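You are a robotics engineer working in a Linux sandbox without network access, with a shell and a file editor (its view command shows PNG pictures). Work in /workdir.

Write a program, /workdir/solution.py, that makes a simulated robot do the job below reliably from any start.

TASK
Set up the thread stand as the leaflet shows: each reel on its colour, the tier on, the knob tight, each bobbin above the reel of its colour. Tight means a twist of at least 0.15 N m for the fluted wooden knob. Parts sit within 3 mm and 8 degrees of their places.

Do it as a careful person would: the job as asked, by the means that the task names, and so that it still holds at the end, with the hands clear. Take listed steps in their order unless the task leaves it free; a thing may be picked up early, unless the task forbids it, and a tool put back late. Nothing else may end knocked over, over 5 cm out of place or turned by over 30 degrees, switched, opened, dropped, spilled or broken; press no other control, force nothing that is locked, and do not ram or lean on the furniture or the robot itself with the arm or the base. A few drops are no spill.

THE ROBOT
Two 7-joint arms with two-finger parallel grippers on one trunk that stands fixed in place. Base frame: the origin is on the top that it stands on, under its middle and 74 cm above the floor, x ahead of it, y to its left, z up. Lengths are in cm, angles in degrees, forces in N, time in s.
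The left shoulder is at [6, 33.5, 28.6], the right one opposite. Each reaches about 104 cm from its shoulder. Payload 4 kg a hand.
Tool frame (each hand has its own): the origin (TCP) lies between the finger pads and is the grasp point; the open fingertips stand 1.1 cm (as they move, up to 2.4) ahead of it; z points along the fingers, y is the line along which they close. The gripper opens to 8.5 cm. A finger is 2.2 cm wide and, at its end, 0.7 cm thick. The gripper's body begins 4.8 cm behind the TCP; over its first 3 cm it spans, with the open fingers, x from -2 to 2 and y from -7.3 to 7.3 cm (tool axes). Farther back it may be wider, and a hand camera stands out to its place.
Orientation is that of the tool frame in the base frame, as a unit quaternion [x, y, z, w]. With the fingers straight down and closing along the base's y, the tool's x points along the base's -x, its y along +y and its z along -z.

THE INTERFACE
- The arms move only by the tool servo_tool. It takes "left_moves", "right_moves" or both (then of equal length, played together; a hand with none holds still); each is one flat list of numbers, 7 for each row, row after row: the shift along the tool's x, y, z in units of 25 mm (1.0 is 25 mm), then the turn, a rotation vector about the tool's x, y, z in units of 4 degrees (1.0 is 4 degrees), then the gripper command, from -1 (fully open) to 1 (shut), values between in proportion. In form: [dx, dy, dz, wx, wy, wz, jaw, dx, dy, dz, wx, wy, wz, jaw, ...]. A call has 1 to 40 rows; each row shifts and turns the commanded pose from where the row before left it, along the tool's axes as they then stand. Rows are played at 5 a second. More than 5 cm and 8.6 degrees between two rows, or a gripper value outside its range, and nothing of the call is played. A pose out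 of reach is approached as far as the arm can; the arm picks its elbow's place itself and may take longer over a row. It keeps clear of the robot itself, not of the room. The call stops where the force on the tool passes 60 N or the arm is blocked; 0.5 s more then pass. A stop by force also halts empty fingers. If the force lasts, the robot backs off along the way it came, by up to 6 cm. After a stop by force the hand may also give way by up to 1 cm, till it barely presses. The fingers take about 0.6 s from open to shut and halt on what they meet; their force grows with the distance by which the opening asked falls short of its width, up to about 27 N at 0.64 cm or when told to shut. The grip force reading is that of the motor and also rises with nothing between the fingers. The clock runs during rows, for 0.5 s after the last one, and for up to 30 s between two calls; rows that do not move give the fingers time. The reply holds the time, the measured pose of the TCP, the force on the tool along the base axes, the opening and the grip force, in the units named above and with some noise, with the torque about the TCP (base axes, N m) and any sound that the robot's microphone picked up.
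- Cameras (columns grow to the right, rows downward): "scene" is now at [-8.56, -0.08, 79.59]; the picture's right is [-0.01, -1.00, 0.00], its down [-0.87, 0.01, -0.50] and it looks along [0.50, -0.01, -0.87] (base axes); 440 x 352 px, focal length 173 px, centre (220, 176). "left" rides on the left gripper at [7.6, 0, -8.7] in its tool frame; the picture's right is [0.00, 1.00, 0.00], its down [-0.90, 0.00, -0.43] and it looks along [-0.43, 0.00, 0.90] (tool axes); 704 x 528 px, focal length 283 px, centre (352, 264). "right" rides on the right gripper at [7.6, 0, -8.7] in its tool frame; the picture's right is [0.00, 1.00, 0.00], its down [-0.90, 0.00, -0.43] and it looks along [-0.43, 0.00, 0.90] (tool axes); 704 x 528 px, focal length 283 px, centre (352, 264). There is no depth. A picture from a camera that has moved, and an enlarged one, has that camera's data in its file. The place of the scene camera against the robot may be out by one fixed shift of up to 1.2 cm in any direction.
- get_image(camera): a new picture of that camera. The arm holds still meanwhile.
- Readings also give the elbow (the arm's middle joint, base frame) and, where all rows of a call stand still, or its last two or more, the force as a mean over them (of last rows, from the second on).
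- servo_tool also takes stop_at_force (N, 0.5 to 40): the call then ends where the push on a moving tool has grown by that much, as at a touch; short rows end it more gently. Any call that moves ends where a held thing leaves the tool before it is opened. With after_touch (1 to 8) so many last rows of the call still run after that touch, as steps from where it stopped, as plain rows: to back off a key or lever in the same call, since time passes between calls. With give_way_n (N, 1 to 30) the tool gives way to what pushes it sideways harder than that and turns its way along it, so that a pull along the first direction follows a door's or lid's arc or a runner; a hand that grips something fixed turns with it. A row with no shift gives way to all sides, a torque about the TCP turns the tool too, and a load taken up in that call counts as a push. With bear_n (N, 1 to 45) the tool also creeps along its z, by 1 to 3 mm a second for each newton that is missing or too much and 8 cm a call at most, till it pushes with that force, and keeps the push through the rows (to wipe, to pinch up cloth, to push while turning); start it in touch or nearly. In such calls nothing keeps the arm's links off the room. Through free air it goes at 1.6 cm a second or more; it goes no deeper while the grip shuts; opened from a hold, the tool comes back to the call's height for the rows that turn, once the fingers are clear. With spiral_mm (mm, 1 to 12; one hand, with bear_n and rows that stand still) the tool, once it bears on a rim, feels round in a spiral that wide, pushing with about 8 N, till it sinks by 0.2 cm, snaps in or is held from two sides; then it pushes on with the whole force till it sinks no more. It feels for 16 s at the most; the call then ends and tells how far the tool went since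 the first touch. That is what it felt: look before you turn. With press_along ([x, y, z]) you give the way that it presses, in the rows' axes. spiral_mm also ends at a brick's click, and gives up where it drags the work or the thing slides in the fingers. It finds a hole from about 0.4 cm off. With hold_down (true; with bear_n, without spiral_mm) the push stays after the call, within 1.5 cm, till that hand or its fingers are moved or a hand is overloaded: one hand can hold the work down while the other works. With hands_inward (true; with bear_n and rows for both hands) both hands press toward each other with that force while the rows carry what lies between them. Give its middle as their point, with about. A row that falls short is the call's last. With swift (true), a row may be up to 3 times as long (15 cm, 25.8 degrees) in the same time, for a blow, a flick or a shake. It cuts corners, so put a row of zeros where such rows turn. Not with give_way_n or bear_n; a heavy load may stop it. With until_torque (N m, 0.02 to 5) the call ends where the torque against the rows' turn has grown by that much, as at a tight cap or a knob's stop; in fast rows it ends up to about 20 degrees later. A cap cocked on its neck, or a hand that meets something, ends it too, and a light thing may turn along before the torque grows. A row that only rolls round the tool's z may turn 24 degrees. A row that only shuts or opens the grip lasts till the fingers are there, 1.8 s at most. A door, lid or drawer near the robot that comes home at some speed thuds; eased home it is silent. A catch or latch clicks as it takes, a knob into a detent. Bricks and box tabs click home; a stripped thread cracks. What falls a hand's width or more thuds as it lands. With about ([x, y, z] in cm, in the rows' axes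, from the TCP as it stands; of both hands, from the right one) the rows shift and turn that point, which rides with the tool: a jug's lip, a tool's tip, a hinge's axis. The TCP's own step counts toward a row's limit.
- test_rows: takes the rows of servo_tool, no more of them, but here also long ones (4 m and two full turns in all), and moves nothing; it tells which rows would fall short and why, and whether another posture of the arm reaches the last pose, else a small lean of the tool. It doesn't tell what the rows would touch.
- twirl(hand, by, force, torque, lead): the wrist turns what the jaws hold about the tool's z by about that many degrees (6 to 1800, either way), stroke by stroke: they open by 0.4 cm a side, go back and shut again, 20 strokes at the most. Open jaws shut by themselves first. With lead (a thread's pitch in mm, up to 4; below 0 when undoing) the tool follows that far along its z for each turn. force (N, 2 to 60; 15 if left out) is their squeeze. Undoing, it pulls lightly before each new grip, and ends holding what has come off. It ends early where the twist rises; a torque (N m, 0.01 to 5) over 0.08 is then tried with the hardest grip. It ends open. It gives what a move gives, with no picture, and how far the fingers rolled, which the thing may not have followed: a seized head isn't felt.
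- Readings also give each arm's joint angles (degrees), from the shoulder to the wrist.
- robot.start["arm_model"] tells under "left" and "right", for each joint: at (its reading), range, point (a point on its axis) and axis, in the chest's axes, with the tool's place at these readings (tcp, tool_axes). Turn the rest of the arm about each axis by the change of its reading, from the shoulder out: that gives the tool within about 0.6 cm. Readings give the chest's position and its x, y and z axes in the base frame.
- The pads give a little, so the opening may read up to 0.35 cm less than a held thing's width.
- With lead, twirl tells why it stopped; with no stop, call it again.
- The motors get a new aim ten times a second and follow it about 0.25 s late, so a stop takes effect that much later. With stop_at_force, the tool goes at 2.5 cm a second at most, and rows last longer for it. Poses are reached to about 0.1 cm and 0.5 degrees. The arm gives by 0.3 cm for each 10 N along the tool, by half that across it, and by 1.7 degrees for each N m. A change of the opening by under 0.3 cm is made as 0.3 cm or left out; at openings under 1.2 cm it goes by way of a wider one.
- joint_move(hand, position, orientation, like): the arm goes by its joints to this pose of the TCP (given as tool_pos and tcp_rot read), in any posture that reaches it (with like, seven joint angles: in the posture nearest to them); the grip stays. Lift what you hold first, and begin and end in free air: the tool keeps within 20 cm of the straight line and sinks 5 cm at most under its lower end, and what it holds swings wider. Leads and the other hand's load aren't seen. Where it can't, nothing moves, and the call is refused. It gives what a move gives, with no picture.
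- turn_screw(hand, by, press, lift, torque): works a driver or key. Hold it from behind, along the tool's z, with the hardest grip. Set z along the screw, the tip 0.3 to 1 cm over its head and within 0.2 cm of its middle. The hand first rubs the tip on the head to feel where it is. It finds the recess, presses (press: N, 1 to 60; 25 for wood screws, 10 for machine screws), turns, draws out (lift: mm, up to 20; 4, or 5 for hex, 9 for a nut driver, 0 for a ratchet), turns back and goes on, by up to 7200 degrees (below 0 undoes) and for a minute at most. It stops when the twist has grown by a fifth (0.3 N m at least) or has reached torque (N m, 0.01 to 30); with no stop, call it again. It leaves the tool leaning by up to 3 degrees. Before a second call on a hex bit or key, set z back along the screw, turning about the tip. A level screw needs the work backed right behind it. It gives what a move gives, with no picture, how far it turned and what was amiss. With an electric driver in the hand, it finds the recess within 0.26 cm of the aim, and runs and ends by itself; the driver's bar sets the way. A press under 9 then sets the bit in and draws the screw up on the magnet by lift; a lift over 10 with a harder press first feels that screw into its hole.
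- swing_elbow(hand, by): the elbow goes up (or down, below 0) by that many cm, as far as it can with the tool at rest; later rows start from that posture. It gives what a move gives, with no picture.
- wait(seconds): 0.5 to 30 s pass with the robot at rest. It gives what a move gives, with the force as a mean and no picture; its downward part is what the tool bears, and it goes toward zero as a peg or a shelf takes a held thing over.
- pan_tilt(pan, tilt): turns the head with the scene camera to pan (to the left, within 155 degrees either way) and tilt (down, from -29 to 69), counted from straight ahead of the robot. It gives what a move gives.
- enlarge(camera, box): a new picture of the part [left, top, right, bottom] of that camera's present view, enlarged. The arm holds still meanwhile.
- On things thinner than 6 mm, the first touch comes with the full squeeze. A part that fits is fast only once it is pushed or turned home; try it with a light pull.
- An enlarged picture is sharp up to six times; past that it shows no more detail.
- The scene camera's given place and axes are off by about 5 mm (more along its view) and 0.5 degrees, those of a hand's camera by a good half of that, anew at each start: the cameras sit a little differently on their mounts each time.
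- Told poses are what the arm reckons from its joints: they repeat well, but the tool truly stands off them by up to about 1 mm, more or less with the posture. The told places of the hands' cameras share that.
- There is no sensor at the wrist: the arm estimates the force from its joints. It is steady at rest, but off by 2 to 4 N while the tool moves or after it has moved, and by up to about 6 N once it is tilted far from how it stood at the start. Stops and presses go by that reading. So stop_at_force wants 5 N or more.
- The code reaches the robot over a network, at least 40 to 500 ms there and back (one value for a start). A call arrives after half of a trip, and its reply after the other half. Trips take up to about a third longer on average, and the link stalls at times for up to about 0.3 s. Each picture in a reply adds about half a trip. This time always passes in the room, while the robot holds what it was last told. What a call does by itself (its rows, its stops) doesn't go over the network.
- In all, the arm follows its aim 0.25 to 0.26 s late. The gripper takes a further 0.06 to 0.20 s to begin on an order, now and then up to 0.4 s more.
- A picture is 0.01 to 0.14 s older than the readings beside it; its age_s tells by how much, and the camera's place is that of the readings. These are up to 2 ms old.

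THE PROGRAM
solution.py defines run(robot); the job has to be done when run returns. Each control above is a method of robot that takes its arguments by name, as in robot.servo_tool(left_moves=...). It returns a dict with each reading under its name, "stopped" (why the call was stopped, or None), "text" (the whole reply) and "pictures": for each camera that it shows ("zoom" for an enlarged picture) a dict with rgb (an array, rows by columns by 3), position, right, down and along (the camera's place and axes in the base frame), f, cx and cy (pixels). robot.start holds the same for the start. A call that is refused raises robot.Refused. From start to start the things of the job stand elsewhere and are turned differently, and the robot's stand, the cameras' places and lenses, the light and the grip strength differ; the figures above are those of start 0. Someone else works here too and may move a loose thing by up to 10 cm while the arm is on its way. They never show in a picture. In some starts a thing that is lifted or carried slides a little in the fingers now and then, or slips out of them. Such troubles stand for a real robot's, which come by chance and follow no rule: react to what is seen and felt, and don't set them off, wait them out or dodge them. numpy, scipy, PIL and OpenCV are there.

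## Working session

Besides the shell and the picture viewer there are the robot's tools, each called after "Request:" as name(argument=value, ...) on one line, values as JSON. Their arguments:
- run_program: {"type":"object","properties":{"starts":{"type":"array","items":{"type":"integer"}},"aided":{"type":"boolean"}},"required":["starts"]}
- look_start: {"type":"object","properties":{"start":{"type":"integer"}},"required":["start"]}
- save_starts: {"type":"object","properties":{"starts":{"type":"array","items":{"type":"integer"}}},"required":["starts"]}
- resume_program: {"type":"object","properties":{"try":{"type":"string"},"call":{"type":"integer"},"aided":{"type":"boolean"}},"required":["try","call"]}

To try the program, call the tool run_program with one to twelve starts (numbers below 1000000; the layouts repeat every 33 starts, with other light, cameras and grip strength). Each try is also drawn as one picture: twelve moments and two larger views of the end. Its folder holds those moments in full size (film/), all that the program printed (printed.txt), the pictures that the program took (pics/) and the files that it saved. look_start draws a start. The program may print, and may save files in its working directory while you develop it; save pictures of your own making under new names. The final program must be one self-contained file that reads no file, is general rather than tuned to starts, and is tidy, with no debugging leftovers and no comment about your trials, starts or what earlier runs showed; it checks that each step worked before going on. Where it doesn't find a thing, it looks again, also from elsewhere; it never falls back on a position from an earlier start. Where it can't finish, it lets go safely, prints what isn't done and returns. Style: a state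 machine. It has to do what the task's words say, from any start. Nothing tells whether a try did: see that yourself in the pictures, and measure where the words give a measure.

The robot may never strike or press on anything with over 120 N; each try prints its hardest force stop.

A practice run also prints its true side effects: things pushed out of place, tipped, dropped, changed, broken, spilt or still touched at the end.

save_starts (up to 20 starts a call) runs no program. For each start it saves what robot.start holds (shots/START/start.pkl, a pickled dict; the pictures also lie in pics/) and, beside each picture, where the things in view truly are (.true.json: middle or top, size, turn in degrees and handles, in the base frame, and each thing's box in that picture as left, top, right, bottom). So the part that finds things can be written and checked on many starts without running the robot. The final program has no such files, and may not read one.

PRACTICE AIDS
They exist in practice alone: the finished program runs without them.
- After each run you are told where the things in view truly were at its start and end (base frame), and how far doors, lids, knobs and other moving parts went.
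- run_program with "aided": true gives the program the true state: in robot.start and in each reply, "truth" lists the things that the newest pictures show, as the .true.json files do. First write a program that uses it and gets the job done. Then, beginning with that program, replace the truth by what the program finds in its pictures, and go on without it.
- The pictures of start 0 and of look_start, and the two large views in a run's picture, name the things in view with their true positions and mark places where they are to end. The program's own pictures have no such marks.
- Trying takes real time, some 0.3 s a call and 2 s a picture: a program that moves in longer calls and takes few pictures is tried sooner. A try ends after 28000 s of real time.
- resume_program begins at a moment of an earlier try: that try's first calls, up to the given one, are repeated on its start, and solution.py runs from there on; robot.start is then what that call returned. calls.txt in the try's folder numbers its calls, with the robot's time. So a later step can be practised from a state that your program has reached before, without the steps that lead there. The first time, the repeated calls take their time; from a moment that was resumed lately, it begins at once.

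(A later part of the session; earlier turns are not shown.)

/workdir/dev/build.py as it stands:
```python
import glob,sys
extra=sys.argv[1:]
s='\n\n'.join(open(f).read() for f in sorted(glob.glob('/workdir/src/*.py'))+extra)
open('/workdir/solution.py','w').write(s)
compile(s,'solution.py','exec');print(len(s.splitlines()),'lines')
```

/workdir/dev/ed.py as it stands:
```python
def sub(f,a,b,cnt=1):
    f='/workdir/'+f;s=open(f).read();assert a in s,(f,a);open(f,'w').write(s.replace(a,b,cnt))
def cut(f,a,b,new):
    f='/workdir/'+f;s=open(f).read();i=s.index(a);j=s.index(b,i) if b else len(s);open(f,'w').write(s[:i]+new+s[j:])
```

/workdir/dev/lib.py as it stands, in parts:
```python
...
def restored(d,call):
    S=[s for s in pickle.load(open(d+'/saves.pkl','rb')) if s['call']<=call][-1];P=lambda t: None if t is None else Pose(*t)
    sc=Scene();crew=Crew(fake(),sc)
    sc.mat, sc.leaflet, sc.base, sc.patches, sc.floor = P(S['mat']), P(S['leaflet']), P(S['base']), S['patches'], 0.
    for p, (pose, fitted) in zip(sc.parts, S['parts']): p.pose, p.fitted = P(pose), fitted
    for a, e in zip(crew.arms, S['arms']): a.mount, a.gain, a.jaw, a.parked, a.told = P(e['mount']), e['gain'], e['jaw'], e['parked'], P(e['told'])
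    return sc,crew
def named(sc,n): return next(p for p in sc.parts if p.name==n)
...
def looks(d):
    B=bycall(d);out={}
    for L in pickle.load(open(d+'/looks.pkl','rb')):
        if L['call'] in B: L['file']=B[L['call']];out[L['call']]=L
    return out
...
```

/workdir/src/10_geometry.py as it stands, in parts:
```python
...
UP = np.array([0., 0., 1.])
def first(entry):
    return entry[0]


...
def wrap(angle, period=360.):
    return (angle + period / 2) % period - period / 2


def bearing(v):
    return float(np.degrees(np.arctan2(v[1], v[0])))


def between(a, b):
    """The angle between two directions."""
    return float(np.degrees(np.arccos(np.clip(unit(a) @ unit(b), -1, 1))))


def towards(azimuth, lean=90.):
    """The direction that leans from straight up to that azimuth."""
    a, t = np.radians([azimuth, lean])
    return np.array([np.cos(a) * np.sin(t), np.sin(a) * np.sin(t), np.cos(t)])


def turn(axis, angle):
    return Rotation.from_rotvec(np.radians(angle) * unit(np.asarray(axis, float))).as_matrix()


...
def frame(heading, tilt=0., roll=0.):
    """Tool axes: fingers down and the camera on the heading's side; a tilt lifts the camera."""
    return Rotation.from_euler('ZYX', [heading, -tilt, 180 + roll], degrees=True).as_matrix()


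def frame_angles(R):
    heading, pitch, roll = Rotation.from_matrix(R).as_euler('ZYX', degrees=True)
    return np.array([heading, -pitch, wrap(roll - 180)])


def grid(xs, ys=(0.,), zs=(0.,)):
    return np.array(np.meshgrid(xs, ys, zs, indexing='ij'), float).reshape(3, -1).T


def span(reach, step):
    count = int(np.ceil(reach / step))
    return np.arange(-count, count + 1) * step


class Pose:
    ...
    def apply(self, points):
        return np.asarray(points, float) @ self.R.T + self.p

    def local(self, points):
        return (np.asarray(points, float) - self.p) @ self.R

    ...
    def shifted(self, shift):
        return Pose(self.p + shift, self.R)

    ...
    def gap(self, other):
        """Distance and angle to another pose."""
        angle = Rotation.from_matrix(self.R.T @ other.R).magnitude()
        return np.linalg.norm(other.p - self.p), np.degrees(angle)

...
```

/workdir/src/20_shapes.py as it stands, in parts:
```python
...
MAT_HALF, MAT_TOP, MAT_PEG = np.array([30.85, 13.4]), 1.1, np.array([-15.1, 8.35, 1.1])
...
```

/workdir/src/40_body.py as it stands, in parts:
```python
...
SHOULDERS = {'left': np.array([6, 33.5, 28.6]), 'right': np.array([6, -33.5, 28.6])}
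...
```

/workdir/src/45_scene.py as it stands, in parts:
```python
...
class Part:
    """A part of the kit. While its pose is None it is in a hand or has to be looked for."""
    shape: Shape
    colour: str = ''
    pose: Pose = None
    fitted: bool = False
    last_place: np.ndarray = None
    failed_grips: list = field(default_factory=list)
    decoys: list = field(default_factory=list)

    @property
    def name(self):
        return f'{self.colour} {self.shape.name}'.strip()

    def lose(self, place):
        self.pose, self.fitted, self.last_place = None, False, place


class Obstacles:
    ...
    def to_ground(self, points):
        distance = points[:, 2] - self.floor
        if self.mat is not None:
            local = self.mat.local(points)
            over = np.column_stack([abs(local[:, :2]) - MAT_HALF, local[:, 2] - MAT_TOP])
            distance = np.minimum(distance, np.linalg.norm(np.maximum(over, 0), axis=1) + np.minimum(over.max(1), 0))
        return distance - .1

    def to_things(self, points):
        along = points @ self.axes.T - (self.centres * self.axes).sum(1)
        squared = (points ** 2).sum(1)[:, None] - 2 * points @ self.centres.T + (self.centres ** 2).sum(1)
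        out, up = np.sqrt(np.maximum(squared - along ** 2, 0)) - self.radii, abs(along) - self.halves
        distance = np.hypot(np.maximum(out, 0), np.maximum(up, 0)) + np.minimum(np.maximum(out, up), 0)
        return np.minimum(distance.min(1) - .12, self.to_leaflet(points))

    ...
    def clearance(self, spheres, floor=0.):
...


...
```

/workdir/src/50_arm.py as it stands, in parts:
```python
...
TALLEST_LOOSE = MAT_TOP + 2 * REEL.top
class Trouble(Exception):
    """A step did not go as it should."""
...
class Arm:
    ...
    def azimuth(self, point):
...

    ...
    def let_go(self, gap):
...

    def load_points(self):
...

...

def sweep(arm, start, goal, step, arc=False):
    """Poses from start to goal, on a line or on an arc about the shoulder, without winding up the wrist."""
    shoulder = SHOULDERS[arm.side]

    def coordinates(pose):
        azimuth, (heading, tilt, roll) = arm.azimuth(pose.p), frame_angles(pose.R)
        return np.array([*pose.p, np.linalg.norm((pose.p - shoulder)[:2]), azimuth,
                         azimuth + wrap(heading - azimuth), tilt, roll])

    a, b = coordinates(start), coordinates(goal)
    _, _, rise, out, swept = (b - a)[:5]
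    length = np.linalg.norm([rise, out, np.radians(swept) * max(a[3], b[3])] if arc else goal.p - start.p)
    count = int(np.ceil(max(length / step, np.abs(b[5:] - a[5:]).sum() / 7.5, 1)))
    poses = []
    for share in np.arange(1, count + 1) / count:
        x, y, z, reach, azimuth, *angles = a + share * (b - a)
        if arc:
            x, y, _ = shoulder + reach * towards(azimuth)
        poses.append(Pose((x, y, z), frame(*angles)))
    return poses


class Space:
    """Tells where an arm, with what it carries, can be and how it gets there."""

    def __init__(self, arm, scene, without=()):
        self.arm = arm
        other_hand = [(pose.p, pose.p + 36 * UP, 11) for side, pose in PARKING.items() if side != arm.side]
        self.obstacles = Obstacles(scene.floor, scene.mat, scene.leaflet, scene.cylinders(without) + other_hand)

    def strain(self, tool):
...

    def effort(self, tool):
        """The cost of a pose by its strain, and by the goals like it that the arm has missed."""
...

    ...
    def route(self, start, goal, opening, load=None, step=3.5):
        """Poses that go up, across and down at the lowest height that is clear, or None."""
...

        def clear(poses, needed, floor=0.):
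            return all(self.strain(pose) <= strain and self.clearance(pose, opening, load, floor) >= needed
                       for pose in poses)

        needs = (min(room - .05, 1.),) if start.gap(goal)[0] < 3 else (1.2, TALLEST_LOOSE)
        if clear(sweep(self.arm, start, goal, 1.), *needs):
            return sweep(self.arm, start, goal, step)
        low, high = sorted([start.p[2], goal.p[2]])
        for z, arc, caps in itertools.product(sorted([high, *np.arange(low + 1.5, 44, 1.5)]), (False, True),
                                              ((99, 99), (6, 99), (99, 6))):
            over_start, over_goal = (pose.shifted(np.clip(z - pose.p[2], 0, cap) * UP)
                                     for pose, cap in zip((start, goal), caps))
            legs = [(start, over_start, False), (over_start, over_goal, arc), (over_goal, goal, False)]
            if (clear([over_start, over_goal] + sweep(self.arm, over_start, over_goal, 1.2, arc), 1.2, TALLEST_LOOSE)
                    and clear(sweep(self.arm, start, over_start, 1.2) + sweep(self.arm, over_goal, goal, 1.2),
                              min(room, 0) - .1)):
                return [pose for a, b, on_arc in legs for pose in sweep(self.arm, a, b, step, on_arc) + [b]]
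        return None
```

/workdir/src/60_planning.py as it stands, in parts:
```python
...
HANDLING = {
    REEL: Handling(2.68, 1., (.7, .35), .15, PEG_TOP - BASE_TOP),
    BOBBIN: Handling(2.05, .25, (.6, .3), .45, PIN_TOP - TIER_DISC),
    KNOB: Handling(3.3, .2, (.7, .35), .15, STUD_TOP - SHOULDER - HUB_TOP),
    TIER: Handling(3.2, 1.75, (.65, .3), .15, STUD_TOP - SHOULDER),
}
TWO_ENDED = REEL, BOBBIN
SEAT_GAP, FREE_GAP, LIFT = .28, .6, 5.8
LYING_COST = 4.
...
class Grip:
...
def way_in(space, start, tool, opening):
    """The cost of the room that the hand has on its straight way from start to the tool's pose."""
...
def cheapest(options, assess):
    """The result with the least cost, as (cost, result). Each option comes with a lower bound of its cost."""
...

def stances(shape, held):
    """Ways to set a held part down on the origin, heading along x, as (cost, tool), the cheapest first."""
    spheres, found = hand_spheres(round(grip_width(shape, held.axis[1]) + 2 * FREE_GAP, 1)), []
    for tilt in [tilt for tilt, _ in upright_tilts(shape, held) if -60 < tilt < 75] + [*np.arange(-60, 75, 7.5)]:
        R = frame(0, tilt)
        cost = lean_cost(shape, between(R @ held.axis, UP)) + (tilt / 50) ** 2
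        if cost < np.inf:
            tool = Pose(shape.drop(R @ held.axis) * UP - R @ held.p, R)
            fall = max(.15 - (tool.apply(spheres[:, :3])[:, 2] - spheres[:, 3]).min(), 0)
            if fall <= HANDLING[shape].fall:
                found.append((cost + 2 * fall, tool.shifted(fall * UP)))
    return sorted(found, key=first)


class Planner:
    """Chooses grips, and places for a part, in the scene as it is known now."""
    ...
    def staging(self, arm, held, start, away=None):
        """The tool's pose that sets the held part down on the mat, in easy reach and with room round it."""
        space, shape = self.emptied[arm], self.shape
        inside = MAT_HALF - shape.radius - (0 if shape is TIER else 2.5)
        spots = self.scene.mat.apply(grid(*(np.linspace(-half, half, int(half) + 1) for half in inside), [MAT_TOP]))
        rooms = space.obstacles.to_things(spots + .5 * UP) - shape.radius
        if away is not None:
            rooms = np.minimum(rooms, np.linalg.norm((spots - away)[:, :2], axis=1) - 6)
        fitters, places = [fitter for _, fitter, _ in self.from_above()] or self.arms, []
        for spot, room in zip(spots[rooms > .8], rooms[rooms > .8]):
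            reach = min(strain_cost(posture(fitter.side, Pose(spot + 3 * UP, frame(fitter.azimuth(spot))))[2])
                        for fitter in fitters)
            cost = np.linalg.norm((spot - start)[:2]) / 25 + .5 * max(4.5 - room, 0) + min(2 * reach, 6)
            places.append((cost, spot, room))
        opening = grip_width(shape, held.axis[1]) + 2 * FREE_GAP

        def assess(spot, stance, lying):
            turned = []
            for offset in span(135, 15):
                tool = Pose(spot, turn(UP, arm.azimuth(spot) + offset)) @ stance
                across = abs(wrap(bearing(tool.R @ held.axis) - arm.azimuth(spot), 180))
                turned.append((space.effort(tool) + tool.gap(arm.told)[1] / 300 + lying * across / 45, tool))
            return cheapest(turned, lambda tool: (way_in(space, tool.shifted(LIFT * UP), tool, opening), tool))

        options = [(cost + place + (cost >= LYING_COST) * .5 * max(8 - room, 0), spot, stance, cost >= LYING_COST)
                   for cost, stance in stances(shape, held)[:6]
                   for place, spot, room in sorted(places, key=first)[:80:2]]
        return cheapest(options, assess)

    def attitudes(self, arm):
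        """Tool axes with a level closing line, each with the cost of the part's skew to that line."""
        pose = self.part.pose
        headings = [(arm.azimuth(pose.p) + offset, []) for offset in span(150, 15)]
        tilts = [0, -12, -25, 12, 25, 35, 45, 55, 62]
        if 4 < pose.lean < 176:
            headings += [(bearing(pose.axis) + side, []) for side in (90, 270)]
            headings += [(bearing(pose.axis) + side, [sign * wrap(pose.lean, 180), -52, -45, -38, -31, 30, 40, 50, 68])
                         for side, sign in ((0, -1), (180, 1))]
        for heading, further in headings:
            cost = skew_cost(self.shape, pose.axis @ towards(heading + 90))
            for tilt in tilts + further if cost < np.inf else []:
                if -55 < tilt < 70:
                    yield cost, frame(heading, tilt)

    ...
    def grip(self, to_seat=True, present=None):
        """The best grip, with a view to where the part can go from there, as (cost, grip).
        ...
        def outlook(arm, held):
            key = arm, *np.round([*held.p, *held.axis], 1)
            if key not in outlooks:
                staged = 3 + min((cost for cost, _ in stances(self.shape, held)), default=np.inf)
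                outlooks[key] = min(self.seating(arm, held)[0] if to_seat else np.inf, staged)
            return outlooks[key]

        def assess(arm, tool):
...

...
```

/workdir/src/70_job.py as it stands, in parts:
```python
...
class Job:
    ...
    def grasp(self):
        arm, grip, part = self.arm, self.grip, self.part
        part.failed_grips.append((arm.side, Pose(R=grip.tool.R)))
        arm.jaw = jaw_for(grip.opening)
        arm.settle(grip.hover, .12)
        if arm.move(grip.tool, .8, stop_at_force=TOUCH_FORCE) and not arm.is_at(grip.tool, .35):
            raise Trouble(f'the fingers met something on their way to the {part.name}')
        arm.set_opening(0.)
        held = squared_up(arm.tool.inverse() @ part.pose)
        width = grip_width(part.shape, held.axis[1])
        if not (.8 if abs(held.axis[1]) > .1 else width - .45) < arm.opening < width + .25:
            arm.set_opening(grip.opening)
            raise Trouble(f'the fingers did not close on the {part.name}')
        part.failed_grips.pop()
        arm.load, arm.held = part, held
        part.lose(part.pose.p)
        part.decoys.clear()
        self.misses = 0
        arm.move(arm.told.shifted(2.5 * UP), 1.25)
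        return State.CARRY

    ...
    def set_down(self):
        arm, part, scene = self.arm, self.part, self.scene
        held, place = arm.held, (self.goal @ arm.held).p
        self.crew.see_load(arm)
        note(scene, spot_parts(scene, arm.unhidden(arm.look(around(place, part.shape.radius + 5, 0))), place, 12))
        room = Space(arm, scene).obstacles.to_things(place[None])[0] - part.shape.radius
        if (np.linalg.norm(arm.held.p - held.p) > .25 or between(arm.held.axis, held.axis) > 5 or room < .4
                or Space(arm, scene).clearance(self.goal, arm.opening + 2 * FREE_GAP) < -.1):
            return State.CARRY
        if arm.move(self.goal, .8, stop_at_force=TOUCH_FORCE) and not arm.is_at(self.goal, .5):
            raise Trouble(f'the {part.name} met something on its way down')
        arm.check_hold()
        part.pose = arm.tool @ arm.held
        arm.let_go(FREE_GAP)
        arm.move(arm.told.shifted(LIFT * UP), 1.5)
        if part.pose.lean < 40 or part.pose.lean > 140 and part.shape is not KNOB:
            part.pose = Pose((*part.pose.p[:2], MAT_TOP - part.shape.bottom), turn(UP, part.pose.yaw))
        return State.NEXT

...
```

View /workdir/v/a.png

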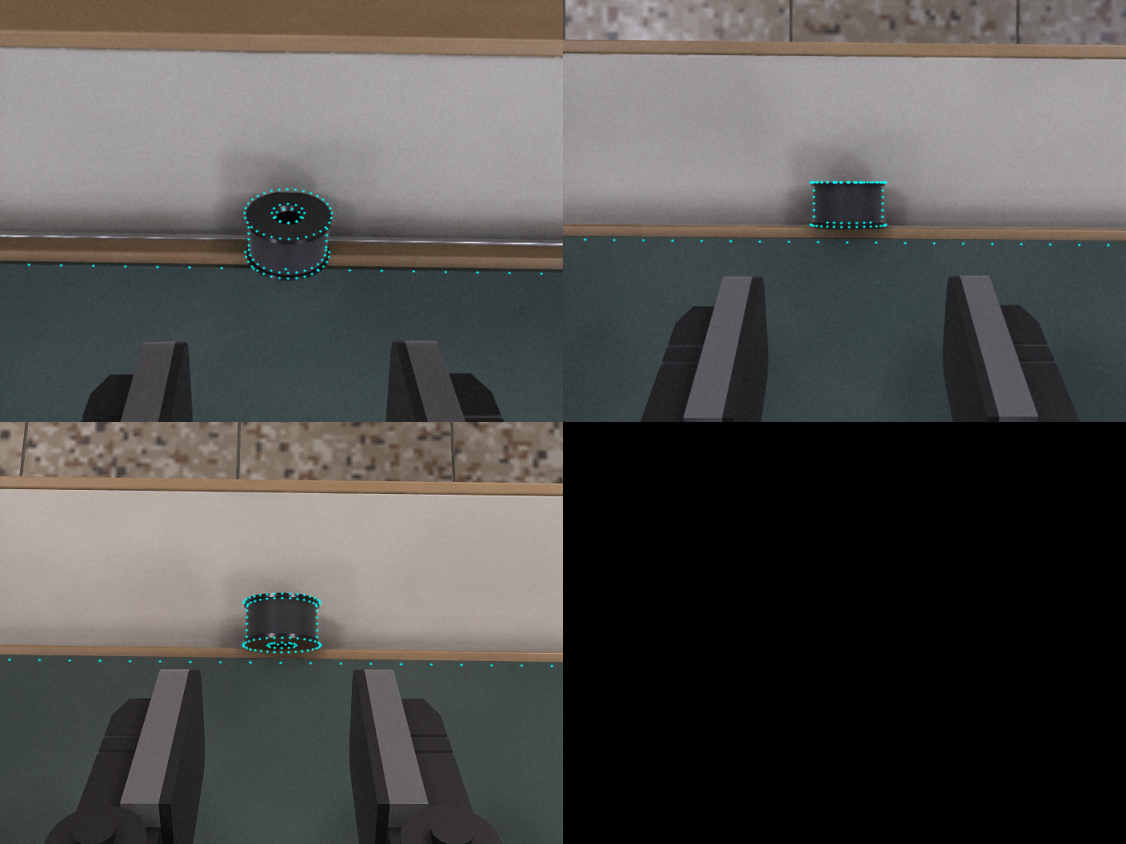

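```bash
cd /workdir && cat > /tmp/e5.py <<'EOF'
exec(open('/workdir/dev/ed.py').read())
sub('src/45_scene.py', "abs(local[:, :2]) - MAT_HALF, local[:, 2] - MAT_TOP]", "abs(local[:, :2]) - MAT_HALF - .2, local[:, 2] - MAT_TOP]")
sub('src/45_scene.py', "    failed_grips: list", "    regrips: int = 0\n    failed_grips: list")
# bowed routes
cut('src/50_arm.py', "def sweep(arm, start", "class Space:", '''def sweep(arm, start, goal, step, bow=None):
    """Poses from start to goal that don't wind up the wrist.

    They lie on a line or, with bow, on an arc about the shoulder whose middle is drawn in by that much.
    """
    shoulder = SHOULDERS[arm.side]

    def coordinates(pose):
        azimuth, (heading, tilt, roll) = arm.azimuth(pose.p), frame_angles(pose.R)
        return np.array([*pose.p, np.linalg.norm((pose.p - shoulder)[:2]), azimuth,
                         azimuth + wrap(heading - azimuth), tilt, roll])

    a, b = coordinates(start), coordinates(goal)
    _, _, rise, out, swept = abs(b - a)[:5]
    way = goal.p - start.p if bow is None else [rise, out + np.pi * abs(bow), np.radians(swept) * max(a[3], b[3])]
    count = int(np.ceil(max(np.linalg.norm(way) / step, np.abs(b[5:] - a[5:]).sum() / 7.5, 1)))
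    poses = []
    for share in np.arange(1, count + 1) / count:
        x, y, z, reach, azimuth, *angles = a + share * (b - a)
        if bow is not None:
            x, y, _ = shoulder + (reach - bow * np.sin(np.pi * share)) * towards(azimuth)
        poses.append(Pose((x, y, z), frame(*angles)))
    return poses


''')
cut('src/50_arm.py', "        def clear(poses, needed", "", '''        def clear(poses, needed, floor=0.):
            poses = [pose for begin in range(4) for pose in poses[begin::4]]
            return all(self.strain(pose) <= strain and self.clearance(pose, opening, load, floor) >= needed
                       for pose in poses)

        needs = (min(room - .05, 1.),) if start.gap(goal)[0] < 3 else (1.2, TALLEST_LOOSE)
        if clear(sweep(self.arm, start, goal, 1.), *needs):
            return sweep(self.arm, start, goal, step)
        low, high = sorted([start.p[2], goal.p[2]])
        heights, slants = sorted([high, *np.arange(low + 1.5, 44, 1.5)]), ((99, 99), (6, 99), (99, 6))
        for bows, z, rises in itertools.product(((None, 0), (10, 20, -10)), heights, slants):
            over_start, over_goal = (pose.shifted(np.clip(z - pose.p[2], 0, most) * UP)
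                                     for pose, most in zip((start, goal), rises))
            for bow in bows if clear([over_start, over_goal], 1.2, TALLEST_LOOSE) else ():
                legs = [(start, over_start, None), (over_start, over_goal, bow), (over_goal, goal, None)]
                up, across, down = (sweep(self.arm, a, b, 1.2, bow) for a, b, bow in legs)
                if clear(across, 1.2, TALLEST_LOOSE) and clear(up + down, min(room, 0) - .1):
                    return [pose for a, b, bow in legs for pose in sweep(self.arm, a, b, step, bow) + [b]]
        return None
''')
sub('src/60_planning.py', '''def stances(shape, held):
    """Ways to set a held part down on the origin, heading along x, as (cost, tool), the cheapest first."""''',
'''def stances(shape, held, slack=0.):
    """Ways to set a held part down on the origin, heading along x, as (cost, tool), the cheapest first."""''')
sub('src/60_planning.py', "            if fall <= HANDLING[shape].fall:", "            if fall <= HANDLING[shape].fall + slack:")
cut('src/60_planning.py', "        def assess(spot, stance, lying):", "    def attitudes(", '''        def assess(spot, stance):
            tools = [Pose(spot, turn(UP, arm.azimuth(spot) + offset)) @ stance for offset in span(135, 15)]
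            return cheapest([(space.effort(tool) + tool.gap(arm.told)[1] / 300, tool) for tool in tools], finish)

        def finish(tool):
            cost = way_in(space, tool.shifted(LIFT * UP), tool, opening)
            return cost + (self.raising(tool @ held) if cost < np.inf else 0), tool

        options = [(cost * (1 + self.part.regrips * (cost >= LYING_COST)) + place, spot, stance)
                   for cost, stance in stances(shape, held, .35)[:6] for place, spot in sorted(places, key=first)[:80:2]]
        return cheapest(options, assess)

    def raising(self, pose):
        """How hard a part that is left at that pose is to take aslant by its end, as it must be to stand it up."""
        if abs(pose.lean - 90) > 45:
            return 0.
        options = []
        for arm, end, (side, tilt) in itertools.product(
                self.arms, (1, -1) if self.shape in TWO_ENDED else (1,), ((0, -40), (180, 45))):
            R = frame(bearing(end * pose.axis) + side, tilt)
            tool = Pose(pose.p + end * self.handling.hold * pose.axis - 2 * R[:, 2], R)
            options.append((self.emptied[arm].effort(tool), self.emptied[arm], Grip(arm, tool, self.handling.width + 1)))
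        return min(cheapest(options, lambda space, grip: (way_in(space, grip.hover, grip.tool, grip.opening), grip))[0], 3)

''')
sub('src/60_planning.py', "places.append((cost, spot, room))", "places.append((cost, spot))")
sub('src/60_planning.py', "        tilts = [0, -12, -25, 12, 25, 35, 45, 55, 62]\n", "        tilts = [0, -12, -25, 12, 25, 35, 45, 55, 62] + [-35, -45] * (pose.lean > 150)\n")
sub('src/70_job.py', """        part.pose = arm.tool @ arm.held
        arm.let_go(FREE_GAP)""", """        part.pose = arm.tool @ arm.held
        part.regrips += 1
        arm.let_go(FREE_GAP)""")
sub('src/70_job.py', """            raise Trouble(f'the fingers met something on their way to the {part.name}')""", """            raise Trouble(f'the fingers met something on their way to the {part.name}')""")
EOF
python /tmp/e5.py; cat > /tmp/t.py <<'EOF'
exec(open('/workdir/dev/lib.py').read())
for d,call,name in (('runs/020_start13',365,'black bobbin'),('runs/020_start0',123,'yellow reel'),('runs/020_start0',142,'yellow reel'),('runs/020_start11',247,'knob'),('runs/020_start11',261,'knob')):
    L=looks(d);sc,crew=restored(d,call)
    c=[c for c in sorted(L) if call<c and L[c]['load']][0];arm=crew.arms[L[c]['side']=='right'];arm.told=Pose(*L[c]['tool']);arm.held=Pose(*L[c]['held']);arm.load=p=named(sc,name);pp=p.pose
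    t=time.time();cg,g=Planner(sc,crew.arms,p).grip();print(name,'grip %.1f'%cg,g and (g.arm.side,frame_angles(g.tool.R).round()),'%.1fs'%(time.time()-t))
    p.pose=None;t=time.time()
    cost,g=Planner(sc,crew.arms,p).staging(arm,arm.held,pp.p);t1=time.time()
    r=Space(arm,sc).route(arm.told,g.shifted(LIFT*UP),2.7,arm.load_points())
    print('   ',arm.held.p,arm.held.axis,'stage %.1f'%cost,g.p,frame_angles(g.R).round(),'lean %.0f'%(g@arm.held).lean,r and len(r),'%.1f %.1f'%(t1-t,time.time()-t1),[(round(c,1),round(frame_angles(s.R)[1])) for c,s in stances(p.shape,arm.held,.35)[:3]])
EOF
python /tmp/t.py
```

```text
black bobbin grip 7.0 ('left', array([ 1., -0.,  0.])) 4.9s
    [-0.674 -0.     1.99 ] [0.763 0.    0.646] stage 2.9 [57.871 13.82   3.811] [-77. -22.   0.] lean 153 25 3.0 0.4 [(np.float64(1.4), -22), (np.float64(1.9), -30), (np.float64(2.4), -15)]
yellow reel grip 6.7 ('left', array([-46., -25.,   0.])) 3.2s
    [-0.323  0.     2.011] [-0.908 -0.     0.42 ] stage 5.5 [33.446 -2.715  4.262] [ -9. -22.   0.] lean 92 15 0.8 0.1 [(np.float64(1.7), 65), (np.float64(2.1), 68), (np.float64(4.2), -22)]
yellow reel grip 5.3 ('right', array([-51., -25.,   0.])) 1.3s
    [-0.719  0.     2.375] [-0.907 -0.     0.422] stage 4.2 [ 42.224 -12.892   4.451] [-58. -22.   0.] lean 92 8 0.4 0.0 [(np.float64(1.7), 65), (np.float64(2.1), 68), (np.float64(4.2), -22)]
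knob grip 9.0 ('left', array([-20., -25.,   0.])) 3.3s
    [-0.108  0.     1.826] [ 0.422 -0.     0.907] stage 8.7 [ 23.712 -12.962   4.201] [-25. -22.   0.] lean 178 10 0.3 0.0 [(np.float64(5.8), 68), (np.float64(8.2), -22)]
knob grip 9.0 ('left', array([-70., -25.,   0.])) 2.9s
    [-0.095 -0.     1.802] [ 0.426 -0.     0.905] stage 8.2 [ 23.255 -13.356   4.188] [-70. -22.   0.] lean 177 6 0.7 0.0 [(np.float64(5.4), 60), (np.float64(5.8), 68), (np.float64(8.2), -22)]
```

```bash
cd /workdir && cat > /tmp/t3.py <<'EOF'
exec(open('/workdir/dev/lib.py').read())
for d,call,name in (('runs/020_start0',142,'yellow reel'),('runs/020_start11',261,'knob')):
    sc,crew=restored(d,call);p=named(sc,name);p.pose=None
    pl=Planner(sc,crew.arms,p)
    spots=sc.mat.apply(grid(span(26,4),span(9,4.5),[MAT_TOP]))
    for arm in crew.arms:
        sp=pl.emptied[arm];row=[]
        rooms=sp.obstacles.to_things(spots+.5*UP)-1.35
        for tilt in (-58,-52,-45,-38,38,45,52,58,65):
            held=Pose((0,0,2.4),frame(0,tilt).T)
            held=Pose(np.array([0,0,1.8])-held.axis*1.,held.R)
            R=frame(0,tilt);st=Pose(2.2*UP-R@held.p,R)
            ok=[0,0,0]
            for s in spots[rooms>.8]:
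                tools=[Pose(s,turn(UP,arm.azimuth(s)+o))@st for o in span(135,15)]
                tools=[t for t in tools if sp.strain(t)<1.03];ok[0]+=len(tools)
                ok[1]+=sum(way_in(sp,t.shifted(LIFT*UP),t,3.9)<np.inf for t in tools)
            row.append('%d:%d/%d'%(tilt,ok[1],ok[0]))
        print(name,arm.side,*row)
EOF
time python /tmp/t3.py
```

```text
yellow reel left -58:18/300 -52:107/326 -45:211/370 -38:312/406 38:267/298 45:152/201 52:72/117 58:32/88 65:4/60
yellow reel right -58:50/318 -52:146/349 -45:239/381 -38:313/398 38:94/118 45:58/97 52:42/74 58:33/63 65:20/44
knob left -58:32/494 -52:216/536 -45:336/606 -38:462/688 38:408/531 45:204/295 52:99/176 58:42/126 65:9/88
knob right -58:107/585 -52:326/610 -45:393/620 -38:433/634 38:171/259 45:152/223 52:113/170 58:63/115 65:37/78
real	0m40.069s
user	0m39.948s
sys	0m0.095s
```

```bash
cd /workdir && cat > /tmp/e6.py <<'EOF'
exec(open('/workdir/dev/ed.py').read())
sub('src/60_planning.py', "sorted(places, key=first)[:80:2]]", "sorted(places, key=first)[::2]]")
sub('src/60_planning.py', """                staged = 3 + min((cost for cost, _ in stances(self.shape, held)), default=np.inf)
""", """                staged = 3 + min((cost + .15 * max(between(stance.axis, -UP) - 52, 0)
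                                  for cost, stance in stances(self.shape, held)), default=np.inf)
""")
EOF
python /tmp/e6.py; sed -i 's/,\[(round(c,1).*$/)/' /tmp/t.py; python /tmp/t.py
```

```text
black bobbin grip 7.2 ('left', array([  1., -12.,   0.])) 5.3s
    [-0.674 -0.     1.99 ] [0.763 0.    0.646] stage 2.9 [57.871 13.82   3.811] [-77. -22.   0.] lean 153 25 3.3 0.4
yellow reel grip 7.1 ('left', array([-40.,  -0.,   0.])) 3.2s
    [-0.323  0.     2.011] [-0.908 -0.     0.42 ] stage 5.5 [33.446 -2.715  4.262] [ -9. -22.   0.] lean 92 15 1.0 0.1
yellow reel grip 5.3 ('right', array([-51., -45.,   0.])) 1.3s
    [-0.719  0.     2.375] [-0.907 -0.     0.422] stage 4.2 [ 42.224 -12.892   4.451] [-58. -22.   0.] lean 92 8 0.4 0.0
knob grip 9.2 ('left', array([ -5., -35.,   0.])) 3.4s
    [-0.108  0.     1.826] [ 0.422 -0.     0.907] stage 8.7 [ 23.712 -12.962   4.201] [-25. -22.   0.] lean 178 10 0.5 0.0
knob grip 9.2 ('left', array([-100.,  -35.,   -0.])) 3.0s
    [-0.095 -0.     1.802] [ 0.426 -0.     0.905] stage 8.2 [ 23.255 -13.356   4.188] [-70. -22.   0.] lean 177 6 1.0 0.0
```

```bash
cd /workdir && python dev/build.py dev/log.py; cat > dev/sum.sh <<'EOF'
#!/bin/bash
# sum.sh batch : one line per run with its oddities
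for d in runs/$1_start*; do echo "$d regrips $(grep -c SET_DOWN $d/log.txt) search $(grep -c '^#.*SEARCH' $d/log.txt) insF $(grep -c 'insert False' $d/log.txt) unfold $(grep -c unfold $d/log.txt) swing $(grep -c swing_elbow $d/log.txt) reach $(grep -c 'out of reach' $d/log.txt) lean $(grep -c 'leant\|blocked' $d/log.txt) thud $(grep -c thud $d/log.txt) rise $(grep rise $d/log.txt | tail -1 | cut -c9-13) cpu $(grep cpu $d/log.txt | awk '{if($2>m)m=$2}END{print m}') minstand $(grep '   stand' $d/log.txt | awk 'BEGIN{m=1}{if($2<m)m=$2}END{print m}') minheld $(grep '   held' $d/log.txt | awk 'BEGIN{m=1}{if($2<m)m=$2}END{print m}')"; done
EOF
chmod +x dev/sum.sh; dev/sum.sh 020
```

```text
2189 lines
runs/020_start0 regrips 26 search 1 insF 0 unfold 2 swing 0 reach 0 lean 0 thud 1 rise  cpu 16.6 minstand 0.83 minheld 0.65
runs/020_start1 regrips 3 search 0 insF 0 unfold 2 swing 0 reach 0 lean 0 thud 0 rise 0.050 cpu 17.3 minstand 0.57 minheld 0.69
runs/020_start11 regrips 24 search 0 insF 0 unfold 2 swing 0 reach 0 lean 0 thud 0 rise  cpu 17.7 minstand 0.77 minheld 0.78
runs/020_start12 regrips 0 search 0 insF 0 unfold 2 swing 0 reach 0 lean 0 thud 0 rise 0.134 cpu 16.4 minstand 0.66 minheld 0.73
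runs/020_start13 regrips 1 search 0 insF 1 unfold 2 swing 0 reach 0 lean 0 thud 0 rise 0.048 cpu 16.7 minstand 0.54 minheld 0.70
runs/020_start14 regrips 1 search 1 insF 0 unfold 2 swing 0 reach 0 lean 0 thud 0 rise 0.139 cpu 18.3 minstand 0.61 minheld 0.68
runs/020_start15 regrips 2 search 0 insF 0 unfold 2 swing 0 reach 0 lean 0 thud 0 rise 0.018 cpu 17.3 minstand 0.64 minheld 0.70
runs/020_start16 regrips 5 search 2 insF 0 unfold 2 swing 0 reach 0 lean 0 thud 1 rise 0.051 cpu 16.8 minstand 0.65 minheld 0.72
```

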